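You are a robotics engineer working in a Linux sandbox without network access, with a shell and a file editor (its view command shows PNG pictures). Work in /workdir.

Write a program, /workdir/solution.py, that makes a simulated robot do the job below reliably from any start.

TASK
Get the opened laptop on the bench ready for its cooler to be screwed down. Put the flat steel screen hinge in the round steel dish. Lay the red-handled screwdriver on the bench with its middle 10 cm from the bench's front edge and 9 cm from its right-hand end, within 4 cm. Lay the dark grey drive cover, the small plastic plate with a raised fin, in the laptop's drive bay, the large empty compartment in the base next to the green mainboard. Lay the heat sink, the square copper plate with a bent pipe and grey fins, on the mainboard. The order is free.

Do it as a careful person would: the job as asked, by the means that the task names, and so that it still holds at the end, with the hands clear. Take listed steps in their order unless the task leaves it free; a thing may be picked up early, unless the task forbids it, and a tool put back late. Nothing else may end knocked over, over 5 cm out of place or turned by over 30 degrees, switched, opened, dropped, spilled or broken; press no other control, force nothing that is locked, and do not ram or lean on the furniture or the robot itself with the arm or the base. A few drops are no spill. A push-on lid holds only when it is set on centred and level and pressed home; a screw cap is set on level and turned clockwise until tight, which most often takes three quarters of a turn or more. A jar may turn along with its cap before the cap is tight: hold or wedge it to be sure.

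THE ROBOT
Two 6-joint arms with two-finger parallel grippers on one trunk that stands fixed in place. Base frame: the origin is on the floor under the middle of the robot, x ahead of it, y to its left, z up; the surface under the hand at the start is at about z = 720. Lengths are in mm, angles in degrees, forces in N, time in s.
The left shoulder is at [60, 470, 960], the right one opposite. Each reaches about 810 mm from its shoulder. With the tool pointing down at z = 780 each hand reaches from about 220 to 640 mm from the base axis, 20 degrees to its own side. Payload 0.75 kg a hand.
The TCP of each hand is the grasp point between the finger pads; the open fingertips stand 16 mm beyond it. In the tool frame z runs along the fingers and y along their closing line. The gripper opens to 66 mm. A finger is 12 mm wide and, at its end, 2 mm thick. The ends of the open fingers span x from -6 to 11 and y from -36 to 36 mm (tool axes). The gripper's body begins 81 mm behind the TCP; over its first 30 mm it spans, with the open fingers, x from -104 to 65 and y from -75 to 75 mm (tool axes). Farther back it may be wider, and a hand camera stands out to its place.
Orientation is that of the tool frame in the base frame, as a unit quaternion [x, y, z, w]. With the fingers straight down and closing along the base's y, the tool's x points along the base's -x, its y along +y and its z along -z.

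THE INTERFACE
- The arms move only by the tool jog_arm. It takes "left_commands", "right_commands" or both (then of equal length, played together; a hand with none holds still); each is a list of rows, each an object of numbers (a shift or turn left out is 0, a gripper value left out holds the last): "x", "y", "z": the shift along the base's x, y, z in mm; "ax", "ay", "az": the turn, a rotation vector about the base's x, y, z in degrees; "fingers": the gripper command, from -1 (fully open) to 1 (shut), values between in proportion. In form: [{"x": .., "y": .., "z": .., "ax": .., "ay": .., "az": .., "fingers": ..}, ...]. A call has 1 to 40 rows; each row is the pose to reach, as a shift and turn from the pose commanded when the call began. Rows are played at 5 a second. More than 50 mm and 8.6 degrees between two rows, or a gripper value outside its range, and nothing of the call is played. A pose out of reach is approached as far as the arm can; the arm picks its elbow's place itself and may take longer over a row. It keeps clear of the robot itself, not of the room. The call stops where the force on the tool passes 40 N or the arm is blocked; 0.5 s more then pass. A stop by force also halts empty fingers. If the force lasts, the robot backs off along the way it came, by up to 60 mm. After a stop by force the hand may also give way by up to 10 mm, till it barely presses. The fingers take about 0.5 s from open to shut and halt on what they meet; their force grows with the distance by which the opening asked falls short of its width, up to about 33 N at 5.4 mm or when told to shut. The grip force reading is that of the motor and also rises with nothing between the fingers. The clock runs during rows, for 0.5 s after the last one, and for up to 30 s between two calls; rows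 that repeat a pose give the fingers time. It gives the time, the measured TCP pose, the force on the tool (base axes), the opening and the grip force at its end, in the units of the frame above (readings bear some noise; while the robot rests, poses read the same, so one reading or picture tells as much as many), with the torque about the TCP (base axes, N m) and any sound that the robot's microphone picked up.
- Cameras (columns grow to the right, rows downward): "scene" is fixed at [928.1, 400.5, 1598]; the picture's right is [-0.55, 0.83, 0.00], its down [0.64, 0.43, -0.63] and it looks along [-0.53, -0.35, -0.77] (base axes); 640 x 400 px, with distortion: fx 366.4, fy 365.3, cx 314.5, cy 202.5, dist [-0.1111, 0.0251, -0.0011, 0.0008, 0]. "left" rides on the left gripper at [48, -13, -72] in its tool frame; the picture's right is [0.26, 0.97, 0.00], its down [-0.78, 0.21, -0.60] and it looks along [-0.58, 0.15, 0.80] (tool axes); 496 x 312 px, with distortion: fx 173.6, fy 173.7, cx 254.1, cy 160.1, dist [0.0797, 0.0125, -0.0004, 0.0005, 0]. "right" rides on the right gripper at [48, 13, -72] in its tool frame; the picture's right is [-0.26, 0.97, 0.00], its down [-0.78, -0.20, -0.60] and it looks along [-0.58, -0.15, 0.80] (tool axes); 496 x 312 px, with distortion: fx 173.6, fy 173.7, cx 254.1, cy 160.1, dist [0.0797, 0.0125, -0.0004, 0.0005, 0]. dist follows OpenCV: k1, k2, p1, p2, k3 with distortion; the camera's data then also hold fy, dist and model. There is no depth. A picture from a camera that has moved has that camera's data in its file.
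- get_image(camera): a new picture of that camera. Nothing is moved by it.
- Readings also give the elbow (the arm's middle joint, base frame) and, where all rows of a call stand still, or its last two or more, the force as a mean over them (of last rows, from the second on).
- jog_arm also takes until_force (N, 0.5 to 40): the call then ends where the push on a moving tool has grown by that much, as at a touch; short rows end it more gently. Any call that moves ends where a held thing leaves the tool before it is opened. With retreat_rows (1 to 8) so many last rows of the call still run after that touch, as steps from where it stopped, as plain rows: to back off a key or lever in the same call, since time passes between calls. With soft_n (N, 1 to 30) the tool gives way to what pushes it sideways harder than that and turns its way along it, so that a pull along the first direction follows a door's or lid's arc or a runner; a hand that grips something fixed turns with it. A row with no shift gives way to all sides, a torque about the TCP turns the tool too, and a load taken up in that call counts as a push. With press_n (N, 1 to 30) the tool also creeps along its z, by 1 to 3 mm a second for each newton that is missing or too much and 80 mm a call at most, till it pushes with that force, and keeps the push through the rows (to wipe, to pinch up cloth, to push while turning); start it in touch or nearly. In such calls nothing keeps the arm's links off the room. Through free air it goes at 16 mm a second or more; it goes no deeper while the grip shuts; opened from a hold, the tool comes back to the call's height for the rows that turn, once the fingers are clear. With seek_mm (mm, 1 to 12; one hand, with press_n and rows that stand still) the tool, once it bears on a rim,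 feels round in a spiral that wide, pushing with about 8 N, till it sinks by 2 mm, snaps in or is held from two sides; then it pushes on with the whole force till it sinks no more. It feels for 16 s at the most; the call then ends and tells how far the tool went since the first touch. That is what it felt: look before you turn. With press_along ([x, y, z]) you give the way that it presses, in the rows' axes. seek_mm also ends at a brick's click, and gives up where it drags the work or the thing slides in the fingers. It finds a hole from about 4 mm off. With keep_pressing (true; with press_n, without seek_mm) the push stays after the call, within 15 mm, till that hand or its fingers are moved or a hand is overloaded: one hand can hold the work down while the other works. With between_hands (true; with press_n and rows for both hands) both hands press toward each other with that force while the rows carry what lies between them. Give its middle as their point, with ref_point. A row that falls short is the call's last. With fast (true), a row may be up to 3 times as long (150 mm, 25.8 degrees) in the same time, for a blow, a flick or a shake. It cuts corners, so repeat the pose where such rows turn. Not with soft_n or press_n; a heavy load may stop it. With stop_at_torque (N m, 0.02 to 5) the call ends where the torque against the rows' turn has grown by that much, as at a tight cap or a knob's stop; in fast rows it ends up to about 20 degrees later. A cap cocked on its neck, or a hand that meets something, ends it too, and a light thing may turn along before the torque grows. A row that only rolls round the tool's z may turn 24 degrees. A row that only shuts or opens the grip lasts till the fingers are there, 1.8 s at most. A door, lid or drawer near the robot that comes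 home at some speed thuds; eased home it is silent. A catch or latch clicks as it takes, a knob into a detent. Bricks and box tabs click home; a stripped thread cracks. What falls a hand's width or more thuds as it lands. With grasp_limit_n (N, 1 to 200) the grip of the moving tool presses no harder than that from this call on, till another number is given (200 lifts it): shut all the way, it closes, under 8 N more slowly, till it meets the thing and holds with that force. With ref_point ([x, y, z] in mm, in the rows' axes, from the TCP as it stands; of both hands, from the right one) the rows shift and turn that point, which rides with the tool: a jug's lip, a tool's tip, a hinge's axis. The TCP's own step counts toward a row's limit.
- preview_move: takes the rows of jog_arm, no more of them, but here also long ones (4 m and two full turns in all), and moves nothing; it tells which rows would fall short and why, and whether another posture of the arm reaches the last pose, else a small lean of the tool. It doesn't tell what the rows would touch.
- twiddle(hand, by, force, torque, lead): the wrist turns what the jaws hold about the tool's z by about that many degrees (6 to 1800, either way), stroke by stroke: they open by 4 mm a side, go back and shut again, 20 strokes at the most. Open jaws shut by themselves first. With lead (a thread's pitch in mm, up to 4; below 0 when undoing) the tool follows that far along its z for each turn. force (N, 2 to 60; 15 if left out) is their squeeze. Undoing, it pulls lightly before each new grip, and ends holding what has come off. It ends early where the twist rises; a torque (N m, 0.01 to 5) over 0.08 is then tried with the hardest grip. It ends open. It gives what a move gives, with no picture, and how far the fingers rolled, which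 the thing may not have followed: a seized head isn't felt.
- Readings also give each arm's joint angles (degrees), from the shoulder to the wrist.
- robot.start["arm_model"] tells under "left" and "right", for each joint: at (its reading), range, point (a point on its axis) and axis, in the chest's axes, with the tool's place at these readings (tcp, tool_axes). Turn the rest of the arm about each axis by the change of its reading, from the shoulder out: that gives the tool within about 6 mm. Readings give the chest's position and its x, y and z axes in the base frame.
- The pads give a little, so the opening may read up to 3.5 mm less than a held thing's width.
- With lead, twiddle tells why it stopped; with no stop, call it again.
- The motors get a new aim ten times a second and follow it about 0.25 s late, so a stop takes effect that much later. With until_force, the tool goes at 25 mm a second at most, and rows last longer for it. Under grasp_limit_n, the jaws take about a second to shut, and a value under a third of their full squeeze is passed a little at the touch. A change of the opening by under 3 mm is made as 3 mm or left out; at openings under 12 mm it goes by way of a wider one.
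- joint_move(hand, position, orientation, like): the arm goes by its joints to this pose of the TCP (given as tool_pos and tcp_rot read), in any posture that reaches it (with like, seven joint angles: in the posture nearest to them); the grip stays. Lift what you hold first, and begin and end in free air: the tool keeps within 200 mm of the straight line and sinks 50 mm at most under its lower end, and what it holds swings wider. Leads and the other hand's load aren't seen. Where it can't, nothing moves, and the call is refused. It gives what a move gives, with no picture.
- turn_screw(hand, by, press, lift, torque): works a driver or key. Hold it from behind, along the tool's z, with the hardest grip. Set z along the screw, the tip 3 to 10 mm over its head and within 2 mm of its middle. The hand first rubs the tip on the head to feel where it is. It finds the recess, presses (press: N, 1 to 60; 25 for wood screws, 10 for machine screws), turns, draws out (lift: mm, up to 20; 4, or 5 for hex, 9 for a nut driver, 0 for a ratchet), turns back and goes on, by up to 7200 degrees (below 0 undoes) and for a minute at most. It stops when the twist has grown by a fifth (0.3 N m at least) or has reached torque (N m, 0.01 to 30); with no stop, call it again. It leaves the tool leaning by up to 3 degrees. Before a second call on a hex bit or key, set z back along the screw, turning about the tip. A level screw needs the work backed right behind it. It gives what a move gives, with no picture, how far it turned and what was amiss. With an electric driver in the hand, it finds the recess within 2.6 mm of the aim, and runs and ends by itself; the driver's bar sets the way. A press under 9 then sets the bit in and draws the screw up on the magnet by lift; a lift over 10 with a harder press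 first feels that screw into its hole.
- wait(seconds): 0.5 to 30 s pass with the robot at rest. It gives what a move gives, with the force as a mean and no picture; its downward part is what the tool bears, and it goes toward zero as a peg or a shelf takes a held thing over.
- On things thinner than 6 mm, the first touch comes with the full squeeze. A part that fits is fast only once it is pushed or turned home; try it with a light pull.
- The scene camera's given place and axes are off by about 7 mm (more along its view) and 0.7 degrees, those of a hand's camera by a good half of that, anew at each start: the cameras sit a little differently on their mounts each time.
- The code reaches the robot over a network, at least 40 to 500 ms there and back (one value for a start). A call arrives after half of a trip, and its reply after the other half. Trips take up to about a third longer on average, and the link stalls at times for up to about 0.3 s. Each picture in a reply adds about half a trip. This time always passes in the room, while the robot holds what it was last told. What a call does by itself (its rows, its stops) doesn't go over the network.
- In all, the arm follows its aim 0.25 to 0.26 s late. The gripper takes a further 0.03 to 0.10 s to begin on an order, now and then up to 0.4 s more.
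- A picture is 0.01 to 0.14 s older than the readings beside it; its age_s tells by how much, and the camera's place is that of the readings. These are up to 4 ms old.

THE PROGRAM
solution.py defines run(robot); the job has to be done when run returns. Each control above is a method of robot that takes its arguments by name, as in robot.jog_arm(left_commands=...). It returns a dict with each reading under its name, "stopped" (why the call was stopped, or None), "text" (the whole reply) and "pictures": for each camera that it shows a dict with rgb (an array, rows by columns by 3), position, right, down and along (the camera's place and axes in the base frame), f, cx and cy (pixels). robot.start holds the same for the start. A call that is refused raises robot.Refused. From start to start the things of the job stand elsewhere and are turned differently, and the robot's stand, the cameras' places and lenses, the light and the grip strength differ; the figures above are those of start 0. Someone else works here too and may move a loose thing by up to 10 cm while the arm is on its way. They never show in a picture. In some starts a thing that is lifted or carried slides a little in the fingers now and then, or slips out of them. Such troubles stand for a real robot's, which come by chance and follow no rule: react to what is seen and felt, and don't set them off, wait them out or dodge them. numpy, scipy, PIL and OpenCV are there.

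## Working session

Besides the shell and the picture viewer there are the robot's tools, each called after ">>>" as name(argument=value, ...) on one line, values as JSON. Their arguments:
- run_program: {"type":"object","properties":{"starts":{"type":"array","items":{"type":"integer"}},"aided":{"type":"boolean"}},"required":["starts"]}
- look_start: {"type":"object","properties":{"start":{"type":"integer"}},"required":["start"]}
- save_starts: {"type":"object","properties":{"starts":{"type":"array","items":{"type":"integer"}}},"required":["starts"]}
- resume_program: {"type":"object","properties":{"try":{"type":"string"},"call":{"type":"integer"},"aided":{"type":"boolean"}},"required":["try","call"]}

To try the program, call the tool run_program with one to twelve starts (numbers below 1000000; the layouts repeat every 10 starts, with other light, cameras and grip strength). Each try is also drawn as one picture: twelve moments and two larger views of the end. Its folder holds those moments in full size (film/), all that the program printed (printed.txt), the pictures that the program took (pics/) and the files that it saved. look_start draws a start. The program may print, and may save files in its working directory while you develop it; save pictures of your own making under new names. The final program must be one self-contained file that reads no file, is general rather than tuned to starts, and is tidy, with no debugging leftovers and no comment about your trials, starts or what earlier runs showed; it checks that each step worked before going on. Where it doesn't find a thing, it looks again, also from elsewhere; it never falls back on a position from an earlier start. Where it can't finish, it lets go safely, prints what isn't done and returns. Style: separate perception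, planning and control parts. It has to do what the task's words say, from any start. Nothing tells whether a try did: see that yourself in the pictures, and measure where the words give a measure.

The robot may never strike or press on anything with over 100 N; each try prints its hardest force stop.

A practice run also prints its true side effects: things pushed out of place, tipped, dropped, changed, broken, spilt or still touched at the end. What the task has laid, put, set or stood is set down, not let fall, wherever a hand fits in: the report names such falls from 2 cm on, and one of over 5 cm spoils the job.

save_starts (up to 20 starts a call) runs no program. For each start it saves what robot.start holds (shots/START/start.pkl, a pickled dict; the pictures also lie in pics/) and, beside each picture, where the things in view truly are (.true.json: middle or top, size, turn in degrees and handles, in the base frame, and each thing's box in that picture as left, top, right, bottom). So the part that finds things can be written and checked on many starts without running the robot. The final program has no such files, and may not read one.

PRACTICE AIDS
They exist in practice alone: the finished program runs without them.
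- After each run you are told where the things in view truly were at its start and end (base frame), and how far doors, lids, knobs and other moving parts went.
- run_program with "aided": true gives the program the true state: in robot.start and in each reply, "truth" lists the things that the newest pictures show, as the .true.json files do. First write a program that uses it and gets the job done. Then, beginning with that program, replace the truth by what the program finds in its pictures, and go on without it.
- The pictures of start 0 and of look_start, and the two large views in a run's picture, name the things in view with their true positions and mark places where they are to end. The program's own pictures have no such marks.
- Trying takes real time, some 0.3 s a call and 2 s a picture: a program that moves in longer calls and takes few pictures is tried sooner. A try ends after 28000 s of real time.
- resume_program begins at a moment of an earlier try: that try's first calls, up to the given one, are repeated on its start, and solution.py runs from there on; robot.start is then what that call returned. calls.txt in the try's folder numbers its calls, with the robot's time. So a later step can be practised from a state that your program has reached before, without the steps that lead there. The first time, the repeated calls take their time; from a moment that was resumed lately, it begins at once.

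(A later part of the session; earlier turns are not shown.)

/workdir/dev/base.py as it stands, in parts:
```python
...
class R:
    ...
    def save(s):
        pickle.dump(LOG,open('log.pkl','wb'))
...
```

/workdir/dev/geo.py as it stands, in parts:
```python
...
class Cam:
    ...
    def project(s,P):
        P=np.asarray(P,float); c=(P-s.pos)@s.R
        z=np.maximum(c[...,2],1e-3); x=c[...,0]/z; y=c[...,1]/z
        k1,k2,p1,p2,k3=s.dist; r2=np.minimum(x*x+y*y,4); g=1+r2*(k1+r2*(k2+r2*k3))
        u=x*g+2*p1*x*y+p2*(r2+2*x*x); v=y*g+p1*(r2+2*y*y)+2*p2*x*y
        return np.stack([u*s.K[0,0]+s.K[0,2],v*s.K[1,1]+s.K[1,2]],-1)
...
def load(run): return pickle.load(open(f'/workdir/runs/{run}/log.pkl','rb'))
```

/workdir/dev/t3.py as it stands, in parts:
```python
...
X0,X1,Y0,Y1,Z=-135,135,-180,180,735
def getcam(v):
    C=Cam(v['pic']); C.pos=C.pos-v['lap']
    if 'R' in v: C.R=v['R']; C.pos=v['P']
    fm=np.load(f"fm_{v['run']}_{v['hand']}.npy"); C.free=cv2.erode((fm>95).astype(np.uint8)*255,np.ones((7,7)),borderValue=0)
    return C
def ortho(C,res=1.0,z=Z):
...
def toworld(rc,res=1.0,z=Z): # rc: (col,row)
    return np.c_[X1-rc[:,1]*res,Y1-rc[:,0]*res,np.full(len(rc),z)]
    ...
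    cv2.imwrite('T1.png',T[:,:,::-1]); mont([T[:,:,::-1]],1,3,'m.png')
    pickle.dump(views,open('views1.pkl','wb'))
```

View /workdir/dev/m.png

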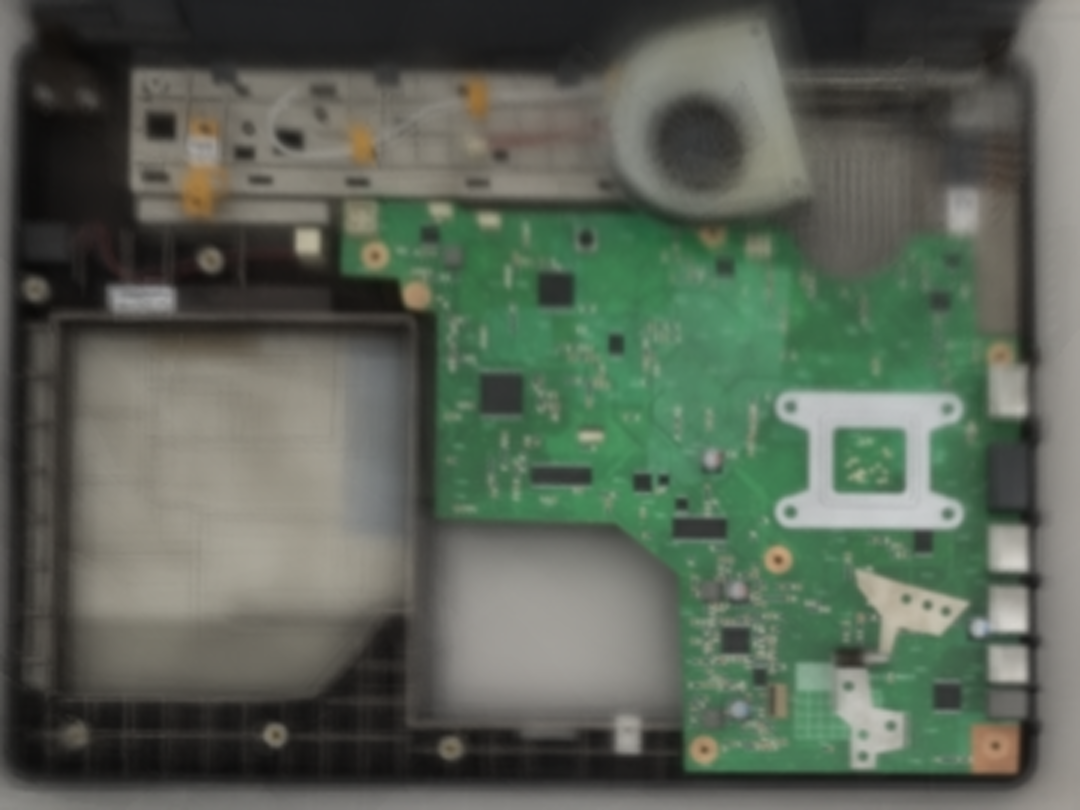

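```bash
cd /workdir/dev; cat > t4.py <<'EOF'
from t3 import *
import scipy.sparse as sp, scipy.sparse.linalg as sla, time
cv2.setNumThreads(1)
views=pickle.load(open('views1.pkl','rb'))
T=cv2.imread('T1.png')[:,:,::-1].copy()
G=cv2.cvtColor(T,cv2.COLOR_RGB2GRAY)
mask=np.zeros_like(G); mask[22:262,8:345]=255; mask[22:75,200:320]=0; mask[105:240,15:228]=0; mask[100:172,148:230]=255; mask[185:260,275:325]=0; mask[115:245,326:]=0
pts=cv2.goodFeaturesToTrack(G,170,0.005,7,mask=mask,blockSize=7).reshape(-1,2).round()
P=toworld(pts)
H=8
def track(v,Pw,patches,search=7):
    C=getcam(v); out=[]
    g=np.arange(-H-search,H+search+1.)
    dx,dy=np.meshgrid(-g,-g,indexing='ij')
    Q=Pw[:,None,None,:]+np.stack([dx,dy,0*dx],-1)[None]
    uv=C.project(Q).astype(np.float32); n=len(g)
    ims=cv2.remap(C.rgb,uv[...,0].reshape(-1,n),uv[...,1].reshape(-1,n),cv2.INTER_LINEAR).reshape(-1,n,n,3)
    ms=cv2.remap(C.free,uv[...,0].reshape(-1,n),uv[...,1].reshape(-1,n),cv2.INTER_NEAREST).reshape(-1,n,n)
    c=(Pw-C.pos)@C.R; s=173.6*np.sqrt(np.abs(C.pos[2]-Pw[:,2])/np.maximum(c[:,2],1)**3)
    for j in range(len(Pw)):
        if ms[j,search-2:-search+2,search-2:-search+2].min()==0 or s[j]<0.5: continue
        r=cv2.matchTemplate(ims[j],patches[j],cv2.TM_CCOEFF_NORMED)
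        _,mx,_,(a,b)=cv2.minMaxLoc(r)
        if mx<0.72 or min(a,b)==0 or max(a,b)==2*search: continue
        da=0.5*(r[b,a-1]-r[b,a+1])/(r[b,a-1]-2*mx+r[b,a+1]); db=0.5*(r[b-1,a]-r[b+1,a])/(r[b-1,a]-2*mx+r[b+1,a])
        out.append((j,C.project(Pw[j]+[-(b+db-search),-(a+da-search),0]),s[j],ims[j,search:-search,search:-search]))
    return out
def ba(views,obs,P,iters=6):
    nv=len(views); vi=np.array([o[0] for o in obs]); pj=np.array([o[1] for o in obs]); uv=np.array([o[2] for o in obs])
    C=getcam(views[0]); nrm=cv2.undistortPointsIter(uv.reshape(-1,1,2),C.K,C.dist,None,None,(3,30,1e-8)).reshape(-1,2)
    Rs=np.array([v['R'] for v in views]); Ps=np.array([v['P'] for v in views]); P=P.copy()
    for it in range(iters):
        c=np.einsum('ni,nij->nj',P[pj]-Ps[vi],Rs[vi]); e=(c[:,:2]/c[:,2:]-nrm)*173.6
        w=1/np.sqrt(1+(e**2).sum(1)/0.5**2)
        Jc=np.zeros((len(c),2,3)); Jc[:,0,0]=Jc[:,1,1]=1/c[:,2]; Jc[:,:,2]=-c[:,:2]/c[:,2:]**2; Jc*=173.6
        JP=np.einsum('nab,ncb->nac',Jc,Rs[vi]); d=P[pj]-Ps[vi]
        Jr=np.cross(JP,d[:,None,:])
        J=np.concatenate([Jr,-JP,JP],2)*w[:,None,None]
        cols=np.concatenate([vi[:,None]*6+np.arange(6),nv*6+pj[:,None]*3+np.arange(3)],1)
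        A=sp.csr_matrix((J.ravel(),(np.repeat(np.arange(2*len(c)),9),np.repeat(cols,2,0).ravel())),shape=(2*len(c),nv*6+len(P)*3))
        N=(A.T@A).toarray(); N+=np.diag(np.r_[np.tile([1,1,1,1e-4,1e-4,1e-4],nv),np.full(len(P)*3,1e-3)])
        dx=-np.linalg.solve(N,A.T@(e*w[:,None]).ravel())
        Rs=Rot.from_rotvec(dx[:nv*6].reshape(-1,6)[:,:3]).as_matrix()@Rs; Ps+=dx[:nv*6].reshape(-1,6)[:,3:]; P+=dx[nv*6:].reshape(-1,3)
    print('rms',np.sqrt(np.median((e**2).sum(1))),len(e))
    for k,v in enumerate(views): v['R'],v['P']=Rs[k],Ps[k]; v['n']=int(((vi==k)&(w>0.5)).sum())
    return P
patches=[T[int(b)-H:int(b)+H+1,int(a)-H:int(a)+H+1].copy() for a,b in pts]
views=[v for v in views if 'R' in v]
for rnd in range(4):
    obs=[]; keep=[]; acc=np.zeros((len(P),2*H+1,2*H+1,3)); W=np.zeros(len(P))
    for v in views:
        o=track(v,P,patches,7 if rnd<2 else 4)
        if len(o)<12: continue
        for j,uv,s,pa in o:
            obs.append((len(keep),j,uv)); acc[j]+=pa*min(s,1.3)**3; W[j]+=min(s,1.3)**3
        keep.append(v)
    views=keep
    if rnd>0: patches=[(acc[j]/W[j]).astype(np.uint8) if W[j]>1 else patches[j] for j in range(len(P))]
    if rnd in(0,2,3): P=ba(views,obs,P)
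    print(len(views),np.percentile(P[:,2],[5,25,50,75,95]).round(1))
cnt=np.bincount([o[1] for o in obs],minlength=len(P))
pickle.dump((views,P,cnt),open('views2.pkl','wb'))
EOF
time python3 t4.py
```

```text
rms 0.1394906001476081 18651
295 [732.4 734.6 735.3 736.  737.3]
294 [732.4 734.6 735.3 736.  737.3]
rms 0.11197628501438456 19169
294 [732.3 734.6 735.3 736.  737.6]
rms 0.11156366337021366 19171
294 [732.3 734.6 735.3 736.  737.6]
real	5m18.639s
user	5m7.749s
sys	0m10.910s
```

```bash
cd /workdir/dev; cat > kin.py <<'EOF'
import numpy as np
from scipy.spatial.transform import Rotation as Rot
IDX=[0,1,3,4,5,6]
class Kin:
    def __init__(s,m,chest=(0,0,960.)):
        s.q0=np.array(m['at'])[IDX]; s.pt=np.array(m['point'])[IDX]+chest; s.ax=np.array(m['axis'])[IDX]
        s.ax/=np.linalg.norm(s.ax,axis=1)[:,None]
        s.tcp=np.array(m['tcp'])+chest; u,_,vt=np.linalg.svd(np.array(m['tool_axes']).T); s.Rt=u@vt
    def chain(s,q):
        q=np.atleast_2d(q); n=len(q)
        R=np.tile(np.eye(3),(n,1,1)); t=np.zeros((n,3)); pts=[];axs=[]
        for j in range(6):
            pts.append(R@s.pt[j]+t); axs.append(R@s.ax[j])
            Rj=Rot.from_rotvec(np.radians(q[:,j]-s.q0[j])[:,None]*s.ax[j]).as_matrix()
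            t=t+np.einsum('nij,nj->ni',R,s.pt[j]-Rj@s.pt[j]); R=R@Rj
        return R@s.tcp+t,R@s.Rt,np.stack(pts,1),np.stack(axs,1)
EOF
cat > t5.py <<'EOF'
from geo import *; from kin import *
np.set_printoptions(suppress=True,linewidth=200,precision=2)
views,P,cnt=pickle.load(open('views2.pkl','rb'))
views=[v for v in views if v['n']>=25]
for run in ['005_start0','005_start2','005_start9','005_start18']:
  m=load(run)[0][1]['arm_model']
  for h in ('left','right'):
    vs=[v for v in views if v['run']==run and v['hand']==h]
    K=Kin(m[h]); p,R,_,_=K.chain(np.array([v['q'][IDX] for v in vs]))
    print(run,h,len(vs),'fk resid',np.abs(p-[v['pos'] for v in vs]).max(0))
    E=[]
    for v in vs:
        C=Cam(v['pic']); E.append(np.r_[v['P']+v['lap']-C.pos,Rot.from_matrix(v['R']@C.R.T).as_rotvec(degrees=True)])
    E=np.array(E); print('   mean',E.mean(0),'sd',E.std(0))
    if run=='005_start0' and h=='left':
        for v,e in zip(vs,E): print(v['q'][IDX],e)
EOF
time python3 t5.py
```

```text
005_start0 left 37 fk resid [0.6  0.65 0.68]
   mean [-1.88 -2.94  0.4   4.51 -1.83 -2.09] sd [2.57 3.63 2.52 0.45 0.44 0.54]
[51.3 29.9 81.2  4.  60.4 75.3] [-1.84 -5.29 -0.17  4.59 -1.87 -2.25]
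[53.5 50.3 60.  -4.2 63.4 19.1] [-4.98 -0.11 -0.39  4.   -2.22 -1.88]
[52.3 45.6 71.1 -3.  67.7 58.1] [-3.59 -2.78 -1.45  4.48 -2.21 -2.91]
[47.9 26.9 86.3 -3.7 77.8  3.8] [-0.41 -1.84  6.27  4.39 -2.21 -2.16]
[46.6 41.3 54.4  0.1 80.2  7.5] [-2.45 -2.75  1.2   4.61 -2.08 -0.94]
[46.7 39.2 57.  -1.4 78.4  7.4] [-1.84 -3.16  1.16  4.59 -2.01 -1.03]
[ 36.9  36.8  75.5   7.   60.8 -26.5] [-1.15  2.16  3.93  4.66 -0.94 -2.27]
[52.  22.5 97.1  6.7 46.8  4.2] [-3.56  3.13  1.94  3.79 -1.81 -2.8 ]
[ 42.2  20.5  88.2   3.2  66.8 -12.9] [-0.75  1.55  4.82  4.35 -1.64 -2.03]
[ 36.4  36.1  75.5   3.   62.8 -24.9] [-1.41  1.97  5.05  4.65 -0.95 -2.23]
[42.5 23.3 92.  -4.7 56.5 95.5] [-0.89 -6.36  0.43  4.96 -1.13 -2.44]
[42.5 25.5 89.7 -4.7 56.5 95.9] [ 0.9  -7.75 -0.05  5.06 -1.24 -2.31]
[47.4 39.1 66.3  7.5 74.4 73.4] [-1.07 -5.57 -2.5   5.02 -1.98 -1.8 ]
[46.4 26.4 80.1  3.2 79.5 90.1] [ 3.23 -7.9  -0.46  4.97 -1.61 -2.05]
[42.8 37.7 82.  -1.8 43.4 86.4] [-4.13 -7.05 -1.25  4.85 -0.96 -2.59]
[46.1 53.2 53.1  5.3 70.7 19. ] [-4.86 -1.19 -1.04  4.61 -1.91 -1.73]
[ 52.5  43.7  51.9  -3.6  89.3 102.2] [ 2.81 -8.95 -3.45  4.94 -2.   -1.16]
[52.2 41.1 65.6 10.1 63.7 37.9] [-4.29 -2.45 -1.61  4.5  -1.97 -1.86]
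[52.5 43.1 66.5  7.8 61.7 37.6] [-5.11 -1.96 -1.47  4.34 -1.97 -2.05]
[47.5 54.3 51.6 -5.8 71.3 42.5] [-4.68 -3.78 -1.37  4.61 -1.99 -1.73]
[51.2 34.6 77.1 -1.2 77.  38.3] [-1.54 -2.84  1.31  4.45 -2.37 -2.25]
[ 55.5  45.3  59.9 -10.   74.7 120.2] [ 1.71 -8.26 -1.74  4.58 -2.03 -1.78]
[55.2 44.9 73.9 -2.9 71.5 14.6] [-2.75  1.11  3.53  3.96 -2.32 -2.62]
[51.2 33.6 86.6 -1.3 54.3 67.3] [-3.99 -3.51 -0.73  4.46 -1.64 -3.  ]
[58.6 50.  57.3 -8.9 61.5 23.2] [-5.64  0.51 -1.42  3.64 -2.58 -1.76]
[ 59.6  52.1  56.  -11.2  62.   24.1] [-5.25  0.13 -0.58  3.53 -2.55 -1.88]
[ 41.7  43.2  76.7  14.1  66.8 -22.6] [-2.49  2.67  3.48  4.54 -1.36 -2.79]
[45.1 37.7 59.6 -6.6 76.4  2.7] [-1.01 -2.79  2.22  4.59 -1.73 -1.18]
[39.7 23.2 81.3 -4.8 83.4 93.2] [ 5.5  -8.96  0.9   5.6  -1.33 -1.93]
[52.6 45.7 59.1 -6.5 72.2 73.3] [-2.5  -5.62 -1.73  4.7  -2.2  -1.55]
[53.3 33.1 79.3 -0.7 75.4 12. ] [-1.31 -0.28  3.76  4.15 -2.42 -2.1 ]
[ 50.   46.7  56.8  -3.8  75.9 103.6] [ 0.9  -7.98 -3.18  4.87 -1.81 -1.64]
[ 49.1  47.   58.   -2.   72.5 103.6] [ 0.63 -7.72 -2.73  5.1  -1.77 -1.68]
[58.4 39.4 88.9 -9.1 46.1 40.7] [-4.57  0.94  1.21  3.57 -1.86 -2.97]
[ 49.6  26.8 101.8   1.5  40.9  55.4] [-4.61 -1.86  1.27  4.26 -1.3  -3.16]
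[54.3 35.5 77.3  0.4 68.1  0.5] [-1.6   1.56  3.47  3.98 -2.19 -2.2 ]
[ 53.6  46.6  66.    5.7  65.7 114.4] [-0.94 -5.97 -3.72  4.83 -1.66 -2.52]
005_start0 right 33 fk resid [0.63 0.61 0.57]
   mean [ 2.61 -0.93 -0.09  0.31  0.57  0.28] sd [2.38 1.66 1.39 0.29 0.21 0.13]
005_start2 left 38 fk resid [0.53 0.47 0.76]
   mean [13.99  8.88 -1.77  0.25  3.54  1.95] sd [1.73 3.64 1.89 0.31 0.22 0.26]
005_start2 right 30 fk resid [0.77 0.7  0.61]
   mean [ 2.74  2.18 -3.68 -2.64 -1.61  3.11] sd [1.79 1.07 1.49 0.28 0.38 0.63]
005_start9 left 34 fk resid [0.39 0.76 0.52]
   mean [ 0.75 10.82  4.5   0.9   2.17 -4.52] sd [5.   3.56 2.38 0.9  0.7  0.23]
005_start9 right 35 fk resid [0.63 0.51 0.74]
   mean [-2.52  8.37 -0.97 -1.29 -2.   -0.63] sd [1.83 0.79 1.76 0.57 0.4  0.53]
005_start18 left 33 fk resid [0.47 0.56 0.63]
   mean [ 1.48  3.55  5.18  1.57 -0.25 -1.58] sd [2.7  1.79 2.1  0.25 0.2  0.22]
005_start18 right 25 fk resid [0.6  0.64 0.72]
   mean [-5.23  6.19  4.31 -0.3  -0.72  0.19] sd [1.89 2.9  0.7  0.28 0.32 0.33]
real	0m1.080s
user	0m0.794s
sys	0m0.429s
```

```bash
cd /workdir/dev; cat > t6.py <<'EOF'
from geo import *; from kin import *
from scipy.optimize import least_squares
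import sys
np.set_printoptions(suppress=True,linewidth=200,precision=2)
views,P,cnt=pickle.load(open('views2.pkl','rb'))
views=[v for v in views if v['n']>=30]
G=[]
for run in ['005_start0','005_start2','005_start9','005_start18']:
  m=load(run)[0][1]['arm_model']
  for h in ('left','right'):
    vs=[v for v in views if v['run']==run and v['hand']==h]
    K=Kin(m[h]); q=np.array([v['q'][IDX] for v in vs]); p,R,pts,axs=K.chain(q)
    Cs=[Cam(v['pic']) for v in vs]
    # gravity torque features
    g=np.array([0,0,-1.]); hand=p-R[:,:,2]*110
    tq=lambda j,c: np.einsum('ni,ni->n',np.cross(c-pts[:,j],g),axs[:,j])/1000
    feats=np.stack([0*q[:,0],tq(1,pts[:,2])*1.0+tq(1,hand)*1.0,tq(2,hand),tq(3,hand),tq(4,hand),0*q[:,0]],1)
    F=np.array([v['F'] for v in vs]); M=np.array([v['M'] for v in vs])
    tau=np.einsum('nji,nji->nj',np.cross((p[:,None]-pts)/1000,F[:,None])+M[:,None],axs)
    G.append(dict(name=run+h,K=K,q=q,p=p,R=R,pts=pts,axs=axs,feats=feats,tau=tau,cp=np.array([c.pos for c in Cs]),cR=np.array([c.R for c in Cs]),tp=np.array([v['P'] for v in vs]),tR=np.array([v['R'] for v in vs]),lap=vs[0]['lap']))
O=np.array([0,0,735.])
def resid(x,mode,show=False):
    Rg=Rot.from_rotvec(x[:3],degrees=True); tg=x[3:6]; sc=1+x[6]/100
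    out=[]
    for k,g in enumerate(G):
        y=x[19+k*N:19+(k+1)*N]
        dq=y[:6]+g['feats']*x[7:13]*mode[0]+g['tau']*x[13:19]*mode[1]
        if N>12: dq=dq+g['feats']*y[12:18]
        p2,R2,_,_=g['K'].chain(g['q']+dq)
        D=R2@g['R'].transpose(0,2,1)
        cp=p2+np.einsum('nij,nj->ni',D,g['cp']-g['p'])+R2@y[6:9]
        cR=D@g['cR']@Rot.from_rotvec(y[9:12],degrees=True).as_matrix()
        tp=Rg.apply(g['tp']-O)*sc+O+tg+g['lap']; tR=Rg.as_matrix()@g['tR']
        ep=tp-cp; er=Rot.from_matrix(tR@cR.transpose(0,2,1)).as_rotvec(degrees=True)
        out+=[ep.ravel()/0.7,er.ravel()/0.2,y[:6]/2,y[6:9]/4,y[9:12]/0.4,y[12:]/1]
        if show: print(g['name'].ljust(18),y,'|',ep.std(0),er.std(0))
    if show: print('gauge',x[:7],'comp',x[7:13],'tau',x[13:19])
    return np.concatenate(out+[x[7:19]/20])
for mode,N in [((0,0),12),((1,0),12),((1,1),12),((1,1),18)]:
    r=least_squares(resid,np.zeros(19+N*len(G)),args=(mode,),loss='soft_l1',max_nfev=15)
    print(mode,N,r.cost); resid(r.x,mode,True)
    np.save('gauge.npy',r.x[:7])
EOF
time OMP_NUM_THREADS=1 python3 t6.py
```

```text
(0, 0) 12 308.9078939033885
005_start0left     [ 1.64  1.09 -0.95 -4.55  1.01  1.38  3.93 -4.06 -5.03 -0.5   0.15  0.1 ] | [1.25 0.58 0.63] [0.1  0.13 0.15]
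005_start0right    [ 0.24 -0.1   0.21 -0.24  0.14 -0.28  1.38 -3.33  0.91 -0.5  -0.17 -0.09] | [0.51 0.57 0.61] [0.13 0.1  0.12]
005_start2left     [-1.06  0.08 -0.18  2.26  1.25  0.31 -6.96  2.48  5.2   0.33 -0.16 -0.19] | [0.47 0.56 0.47] [0.11 0.09 0.07]
005_start2right    [ 1.3   0.73 -1.   -4.39  1.79 -0.61 -0.61  1.    0.88 -0.04  0.09  0.01] | [0.69 0.62 0.5 ] [0.1  0.12 0.05]
005_start9left     [-0.36  0.07  0.23  1.09  0.62 -5.15  4.87  3.28 -3.02 -0.44  0.4   0.27] | [0.68 0.45 0.58] [0.08 0.16 0.04]
005_start9right    [ 1.84  0.68 -0.87 -4.25  0.53  3.15  0.39 -0.15 -2.11  0.21  0.07  0.12] | [0.52 0.6  0.47] [0.15 0.11 0.07]
005_start18left    [ 0.84 -0.16  0.35 -1.5  -0.21  0.07  1.76  2.42 -3.5  -0.29 -0.18 -0.11] | [0.47 0.48 0.56] [0.08 0.11 0.05]
005_start18right   [ 1.3   0.26 -0.41 -2.54  0.26  1.58  4.85  2.35 -4.92  0.15  0.22  0.2 ] | [0.47 0.51 0.42] [0.14 0.11 0.05]
gauge [-0.81 -1.01  0.27 -2.66 -5.44  0.48 -0.61] comp [-0. -0.  0. -0. -0.  0.] tau [ 0.  0.  0. -0.  0. -0.]
(1, 0) 12 609.1796888387589
005_start0left     [ 1.67  0.73 -0.83 -4.73  1.56  1.72  2.15 -2.61 -0.61 -0.54  0.15  0.1 ] | [1.31 1.74 0.77] [0.12 0.18 0.18]
005_start0right    [ 0.13  0.19  0.2  -0.18 -0.34 -1.29  0.81 -2.13  0.4  -0.44 -0.55  0.34] | [0.74 0.65 0.75] [0.14 0.12 0.13]
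005_start2left     [-1.61  0.67  0.13  2.06  0.64 -0.13 -3.17  1.38  0.14  0.31 -0.04 -0.37] | [1.1  1.84 0.62] [0.11 0.1  0.08]
005_start2right    [ 1.2   1.16 -1.26 -4.33  1.41 -0.34 -0.63  0.56  0.11 -0.01  0.46 -0.54] | [0.75 0.94 0.98] [0.1  0.15 0.04]
005_start9left     [-0.55 -0.39  0.87  0.87  0.65 -4.19  2.81  3.03 -0.73 -0.48 -0.04  0.91] | [1.15 1.54 1.21] [0.09 0.14 0.05]
005_start9right    [ 1.73  0.9  -1.2  -4.12  0.38  1.78 -0.15  0.62 -0.07  0.21 -0.57  0.81] | [0.49 0.67 0.51] [0.16 0.12 0.08]
005_start18left    [ 0.65 -0.33  0.38 -1.72  0.22 -0.5   1.32  1.38 -0.56 -0.33  0.25 -0.71] | [0.57 0.67 0.85] [0.09 0.13 0.05]
005_start18right   [ 1.42 -0.14 -0.09 -2.42  0.17  1.08  1.6   1.19 -0.32  0.14  0.02  0.41] | [0.98 1.92 0.49] [0.13 0.11 0.06]
gauge [-0.57 -1.09  0.57 -1.   -2.66 -0.57 -0.55] comp [-0.    0.01 -0.44  0.13  0.15  0.  ] tau [-0.  0.  0. -0.  0.  0.]
(1, 1) 12 599.3349178675082
005_start0left     [ 1.67  0.71 -0.85 -4.73  1.56  1.72  2.17 -2.62 -0.65 -0.54  0.14  0.1 ] | [1.32 1.71 0.72] [0.12 0.18 0.18]
005_start0right    [ 0.14  0.17  0.18 -0.18 -0.34 -1.29  0.81 -2.15  0.4  -0.44 -0.56  0.35] | [0.74 0.66 0.73] [0.14 0.12 0.12]
005_start2left     [-1.61  0.65  0.12  2.06  0.64 -0.13 -3.24  1.4   0.14  0.31 -0.04 -0.37] | [1.07 1.82 0.61] [0.11 0.1  0.07]
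005_start2right    [ 1.2   1.15 -1.28 -4.33  1.41 -0.35 -0.62  0.56  0.1  -0.01  0.47 -0.54] | [0.74 0.94 1.  ] [0.11 0.14 0.04]
005_start9left     [-0.55 -0.4   0.85  0.87  0.65 -4.22  2.83  3.08 -0.75 -0.47 -0.03  0.89] | [1.13 1.53 1.2 ] [0.09 0.14 0.05]
005_start9right    [ 1.73  0.87 -1.2  -4.12  0.36  1.77 -0.13  0.61 -0.1   0.22 -0.57  0.81] | [0.49 0.67 0.5 ] [0.16 0.12 0.09]
005_start18left    [ 0.65 -0.34  0.36 -1.72  0.23 -0.51  1.34  1.41 -0.58 -0.33  0.26 -0.72] | [0.56 0.67 0.84] [0.09 0.12 0.06]
005_start18right   [ 1.41 -0.16 -0.1  -2.42  0.17  1.09  1.65  1.23 -0.31  0.14  0.03  0.4 ] | [0.96 1.9  0.48] [0.13 0.11 0.06]
gauge [-0.57 -1.09  0.57 -0.96 -2.66 -0.62 -0.56] comp [-0.    0.05 -0.44  0.14  0.16 -0.  ] tau [ 0.02  0.01 -0.01 -0.01  0.01  0.29]
(1, 1) 18 694.5827605456557
005_start0left     [ 1.71  0.31 -0.83 -4.73  1.68  1.68  1.55 -2.23 -0.52 -0.56  0.24  0.01  0.    0.48 -0.21 -0.01  0.02  0.  ] | [1.51 2.07 0.74] [0.13 0.18 0.19]
005_start0right    [ 0.08  0.44  0.24 -0.1  -0.45 -1.26  0.65 -1.84  0.33 -0.44 -0.44  0.22  0.   -0.45  0.08  0.02  0.01  0.  ] | [0.98 0.8  0.68] [0.14 0.13 0.14]
005_start2left     [-1.72  0.91  0.03  2.04  0.75 -0.12 -2.53  1.06  0.04  0.29 -0.08 -0.31 -0.   -0.34  0.02  0.02  0.02  0.  ] | [1.32 2.12 0.5 ] [0.12 0.11 0.07]
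005_start2right    [ 1.14  1.53 -1.14 -4.21  1.24 -0.41 -0.6   0.51  0.09 -0.03  0.46 -0.65  0.   -0.58 -0.34  0.01  0.02 -0.  ] | [0.7  0.96 0.76] [0.09 0.18 0.06]
005_start9left     [-0.62 -0.82  0.96  0.81  0.67 -3.88  2.11  2.53 -0.62 -0.47 -0.23  1.16 -0.    0.39  0.21  0.05  0.01 -0.  ] | [1.62 1.93 1.21] [0.1  0.13 0.06]
005_start9right    [ 1.67  0.69 -1.1  -3.97  0.18  1.64 -0.1   0.56 -0.05  0.21 -0.64  0.75 -0.    0.15 -0.28 -0.    0.   -0.  ] | [0.49 0.66 0.57] [0.17 0.15 0.09]
005_start18left    [ 0.62 -0.75  0.28 -1.77  0.34 -0.44  1.15  1.25 -0.48 -0.32  0.23 -0.7   0.    0.5   0.13  0.02 -0.    0.  ] | [0.64 0.75 0.65] [0.1  0.13 0.06]
005_start18right   [ 1.4  -0.18 -0.08 -2.29  0.08  0.95  1.24  0.95 -0.23  0.11 -0.01  0.42  0.   -0.05 -0.02  0.01  0.04  0.  ] | [1.07 2.09 0.44] [0.13 0.11 0.06]
gauge [-0.47 -1.06  0.62 -0.84 -2.13 -0.65 -0.57] comp [-0.    0.13 -0.43  0.11  0.13 -0.  ] tau [ 0.01  0.01 -0.01 -0.03  0.01  0.26]
real	0m43.944s
user	0m43.476s
sys	0m0.401s
```

```bash
cd /workdir/dev; cat > t7.py <<'EOF'
from t3 import *
np.set_printoptions(suppress=True,linewidth=200,precision=2)
views,P,cnt=pickle.load(open('views2.pkl','rb'))
x=np.array([-0.81,-1.01,0.27,-2.66,-5.44,0.48,-0.61]); O=np.array([0,0,735.])
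Rg=Rot.from_rotvec(x[:3],degrees=True); f=lambda p:Rg.apply(p-O)*(1+x[6]/100)+O+x[3:6]
P=f(P)
for v in views: v['P']=f(v['P']); v['R']=Rg.as_matrix()@v['R']
g=(cnt>40)&(P[:,0]<60)&(P[:,1]<30)&(P[:,0]>-120)
A=np.c_[P[g,:2],np.ones(g.sum())]; w=np.ones(g.sum())
for i in range(10):
    c=np.linalg.lstsq(A*w[:,None],P[g,2]*w,rcond=None)[0]; r=P[g,2]-A@c; w=1/np.sqrt(1+(r/0.3)**2)
print('plane',np.degrees(c[:2]),c[2],np.percentile(r,[5,25,50,75,95]))
pickle.dump((views,P,cnt),open('views3.pkl','wb'))
acc=0;W=0
for v in views:
    if v['n']<25 or (v['run'],v['hand']) not in [('005_start0','left'),('005_start2','right'),('005_start9','left'),('005_start18','left'),('005_start18','right')]: continue
    C=getcam(v); im,m,s=ortho(C,1/3,c[2]); w=(m>0)*np.minimum(s,1.6)**5
    acc=acc+im*w[...,None]; W=W+w
T=np.clip(acc/np.maximum(W,1e-6)[...,None]*1.25,0,255).astype(np.uint8)
cv2.imwrite('T3.png',T[:,:,::-1])
im=T[:,:,::-1].copy()
def px(x,y): return (int((Y1-y)*3),int((X1-x)*3))
for cx,cy,sx,sy in [(0,0,251,340),(-27,-52,186,226),(-86,-125,66,45),(-18,98,96,116)]:
    cv2.rectangle(im,px(cx-sx/2,cy-sy/2),px(cx+sx/2,cy+sy/2),(255,0,255),1)
cv2.imwrite('m.png',im)
EOF
time python3 t7.py
```

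```text
plane [ 0.1  -0.27] 735.8237516126852 [-1.77 -0.22  0.01  0.23  2.07]
real	0m30.586s
user	0m24.805s
sys	0m8.015s
```

View /workdir/dev/m.png

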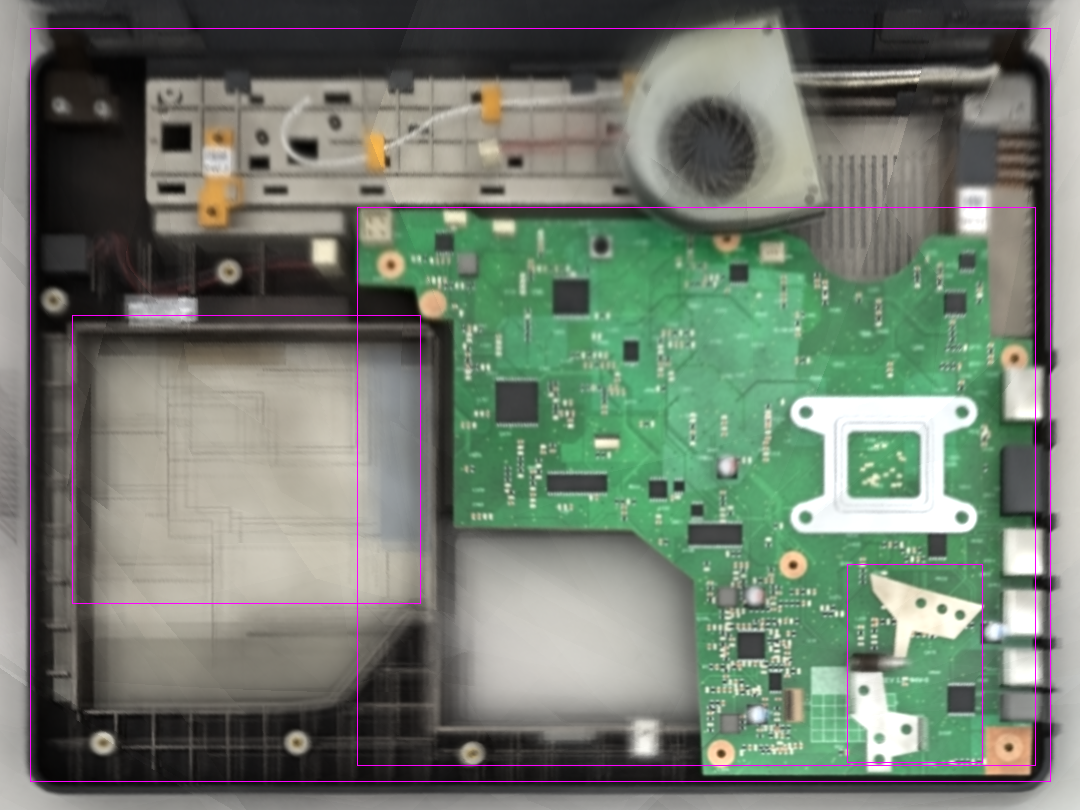

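```bash
cd /workdir; cat > dev/base2.py <<'EOF'
import pickle, time
import numpy as np
from scipy.spatial.transform import Rotation as Rot
LOG=[]
def down(yaw=0.0, pitch=0.0):
    return Rot.from_euler('z',yaw,degrees=True)*Rot.from_euler('y',pitch,degrees=True)*Rot.from_quat([0,1,0,0])
class R:
    def __init__(s,robot):
        s.r=robot; s.last=robot.start; s.cmd={h:s.pose(h) for h in ('left','right')}; s.log('start',robot.start)
    def log(s,tag,rep):
        d=dict(rep); d['cmd']={h:(p.copy(),q.as_quat()) for h,(p,q) in s.cmd.items()}
        LOG.append((tag,d))
        if 'left_tool_pos' in rep: s.last=rep
    def pose(s,h):
        return np.array(s.last[h+'_tool_pos'],float),Rot.from_quat(s.last[h+'_tcp_rot'])
    def go(s,h,p,q=None,f=None,step=40,tag='',**kw):
        p0,q0=s.cmd[h]
        if q is None: q=q0
        d=np.array(p,float)-p0
        rv=(q*q0.inv()).as_rotvec(degrees=True)
        n=int(max(1,np.ceil(np.linalg.norm(d)/step),np.ceil(np.linalg.norm(rv)/8)))
        rows=[]
        for i in range(1,n+1):
            t=i/n
            r=dict(zip(('x','y','z','ax','ay','az'),map(float,np.r_[d*t,rv*t])))
            if f is not None: r['fingers']=f
            rows.append(r)
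        rep=s.r.jog_arm(**{h+'_commands':rows},**kw)
        s.cmd[h]=(np.array(p,float),q)
        s.log(tag,rep)
        if rep['stopped']: print(tag,rep['stopped'])
        return rep
    def wait(s,t):
        s.log('wait',s.r.wait(seconds=t))
    def snap(s,cam,tag=''):
        rep=s.r.get_image(camera=cam); s.log(tag,rep); return rep
    def gs(s,h,p,q=None,tag='',**kw):
        s.go(h,p,q,tag=tag,**kw); return s.snap(h,tag)
    def save(s):
        pickle.dump(LOG,open('log.pkl','wb'))
EOF
cat dev/base2.py > solution.py; cat >> solution.py <<'EOF'
def run(robot):
    r=R(robot)
    rng=np.random.default_rng(1)
    try:
        for h,sg in (('left',1),('right',-1)):
            o='right' if h=='left' else 'left'
            r.go(o,[350,-sg*380,980],down(),tag='park')
            for c in ([400,sg*100,830],[540,sg*300,830],[330,sg*400,820]):
                c=np.array(c,float)
                r.go(h,c,down(),tag=h)
                for k in range(8):
                    r.go(h,c+rng.uniform(-25,25,3),Rot.from_rotvec(rng.uniform(-5,5,3),degrees=True)*down(),tag=h,step=rng.choice([10,40]))
                    if k%4==0: r.wait(1); r.wait(4)
                r.go(h,c+[0,0,30],down(),tag=h)
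                for k in range(8): r.go(h,c+[0,0,30-5*(k+1)],tag=h+'dn')
                for k in range(8): r.go(h,c+[0,0,-10+5*(k+1)],tag=h+'up')
    finally:
        r.save()
EOF
```

```text
(no output)
```

>>> run_program(starts=[0,3])

```text
start 0: the program ran to its end; ended at 227 s after 182 calls; force stops 0; side effects: none; picture: runs/006_start0/film.png
truly, at the start (base frame, mm): steel screen hinge middle [365.0, -55.0, 739.0], turned -90.0 degrees; screw dish middle [385.0, -327.0, 741.0], turned 144.0 degrees; red screwdriver middle [584.0, -197.0, 729.0], turned -157.0 degrees; repair bench top [638.0, 383.0, 720.0], turned -90.0 degrees; grey drive cover middle [571.0, 440.0, 733.0], turned -121.0 degrees; laptop drive bay top [433.0, 168.0, 723.0], turned -90.0 degrees; copper heat sink middle [409.0, 367.0, 725.0], turned -66.0 degrees; green mainboard middle [424.0, 18.0, 734.0], turned -90.0 degrees; silver fan rotor middle [532.0, 13.0, 743.0], turned to 0.0 degrees (shut 0.0, open 360.0); silver blower fan middle [538.0, 13.0, 742.0], turned -76.0 degrees; opened laptop middle [451.0, 70.0, 731.0], turned -90.0 degrees; laptop screen lid middle [641.0, 69.0, 835.0], turned to 124.0 degrees (shut 0.0, open 124.0)
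truly, at the end (base frame, mm): steel screen hinge middle [365.0, -55.0, 739.0], turned -90.0 degrees; screw dish middle [385.0, -327.0, 741.0], turned 144.0 degrees; red screwdriver middle [584.0, -197.0, 729.0], turned -157.0 degrees; repair bench top [638.0, 383.0, 720.0], turned -90.0 degrees; grey drive cover middle [571.0, 440.0, 733.0], turned -121.0 degrees; laptop drive bay top [433.0, 168.0, 723.0], turned -90.0 degrees; copper heat sink middle [409.0, 367.0, 725.0], turned -66.0 degrees; green mainboard middle [424.0, 18.0, 734.0], turned -90.0 degrees; white ribbon cable middle [632.0, -381.0, 721.0], its own corners [[598.0, -367.0, 720.0], [659.0, -405.0, 720.0], [666.0, -395.0, 720.0], [605.0, -357.0, 720.0]], 100% lying open; opened laptop middle [451.0, 70.0, 731.0], turned -90.0 degrees; white antenna wire middle [694.0, 254.0, 721.0]
truly, parts that move: silver fan rotor turns from 0 (shut) to 360 (open) degrees: 0 at the start, 0 to 0 on the way, 0 at the end; laptop screen lid turns from 0 (shut) to 124 (open) degrees: 124 at the start, 124 to 124 on the way, 124 at the end

start 3: the program ran to its end; ended at 238 s after 182 calls; force stops 0; side effects: none; picture: runs/006_start3/film.png
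truly, at the start (base frame, mm): steel screen hinge middle [415.0, -55.0, 739.0], turned -90.0 degrees; screw dish middle [464.0, -213.0, 741.0], turned -158.0 degrees; red screwdriver middle [646.0, -194.0, 729.0], turned -173.0 degrees; repair bench top [688.0, 383.0, 720.0], turned -90.0 degrees; grey drive cover middle [609.0, 319.0, 733.0], turned 52.0 degrees; laptop drive bay top [483.0, 168.0, 723.0], turned -90.0 degrees; copper heat sink middle [438.0, 363.0, 725.0], turned -87.0 degrees; green mainboard middle [474.0, 18.0, 734.0], turned -90.0 degrees; silver fan rotor middle [582.0, 13.0, 743.0], turned to 0.0 degrees (shut 0.0, open 360.0); silver blower fan middle [588.0, 13.0, 742.0], turned -76.0 degrees; opened laptop middle [501.0, 70.0, 731.0], turned -90.0 degrees; laptop screen lid middle [691.0, 69.0, 835.0], turned to 124.0 degrees (shut 0.0, open 124.0)
truly, at the end (base frame, mm): steel screen hinge middle [415.0, -55.0, 739.0], turned -90.0 degrees; screw dish middle [464.0, -213.0, 741.0], turned -158.0 degrees; red screwdriver middle [646.0, -194.0, 729.0], turned -173.0 degrees; repair bench top [688.0, 383.0, 720.0], turned -90.0 degrees; grey drive cover middle [592.0, 413.0, 733.0], turned 52.0 degrees; laptop drive bay top [483.0, 168.0, 723.0], turned -90.0 degrees; copper heat sink middle [438.0, 363.0, 725.0], turned -87.0 degrees; green mainboard middle [474.0, 18.0, 734.0], turned -90.0 degrees; white ribbon cable middle [682.0, -381.0, 721.0], its own corners [[648.0, -367.0, 720.0], [709.0, -405.0, 720.0], [716.0, -395.0, 720.0], [655.0, -357.0, 720.0]], 100% lying open; opened laptop middle [501.0, 70.0, 731.0], turned -90.0 degrees
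truly, parts that move: silver fan rotor turns from 0 (shut) to 360 (open) degrees: 0 at the start, 0 to 0 on the way, 0 at the end; laptop screen lid turns from 0 (shut) to 124 (open) degrees: 124 at the start, 124 to 124 on the way, 124 at the end
```

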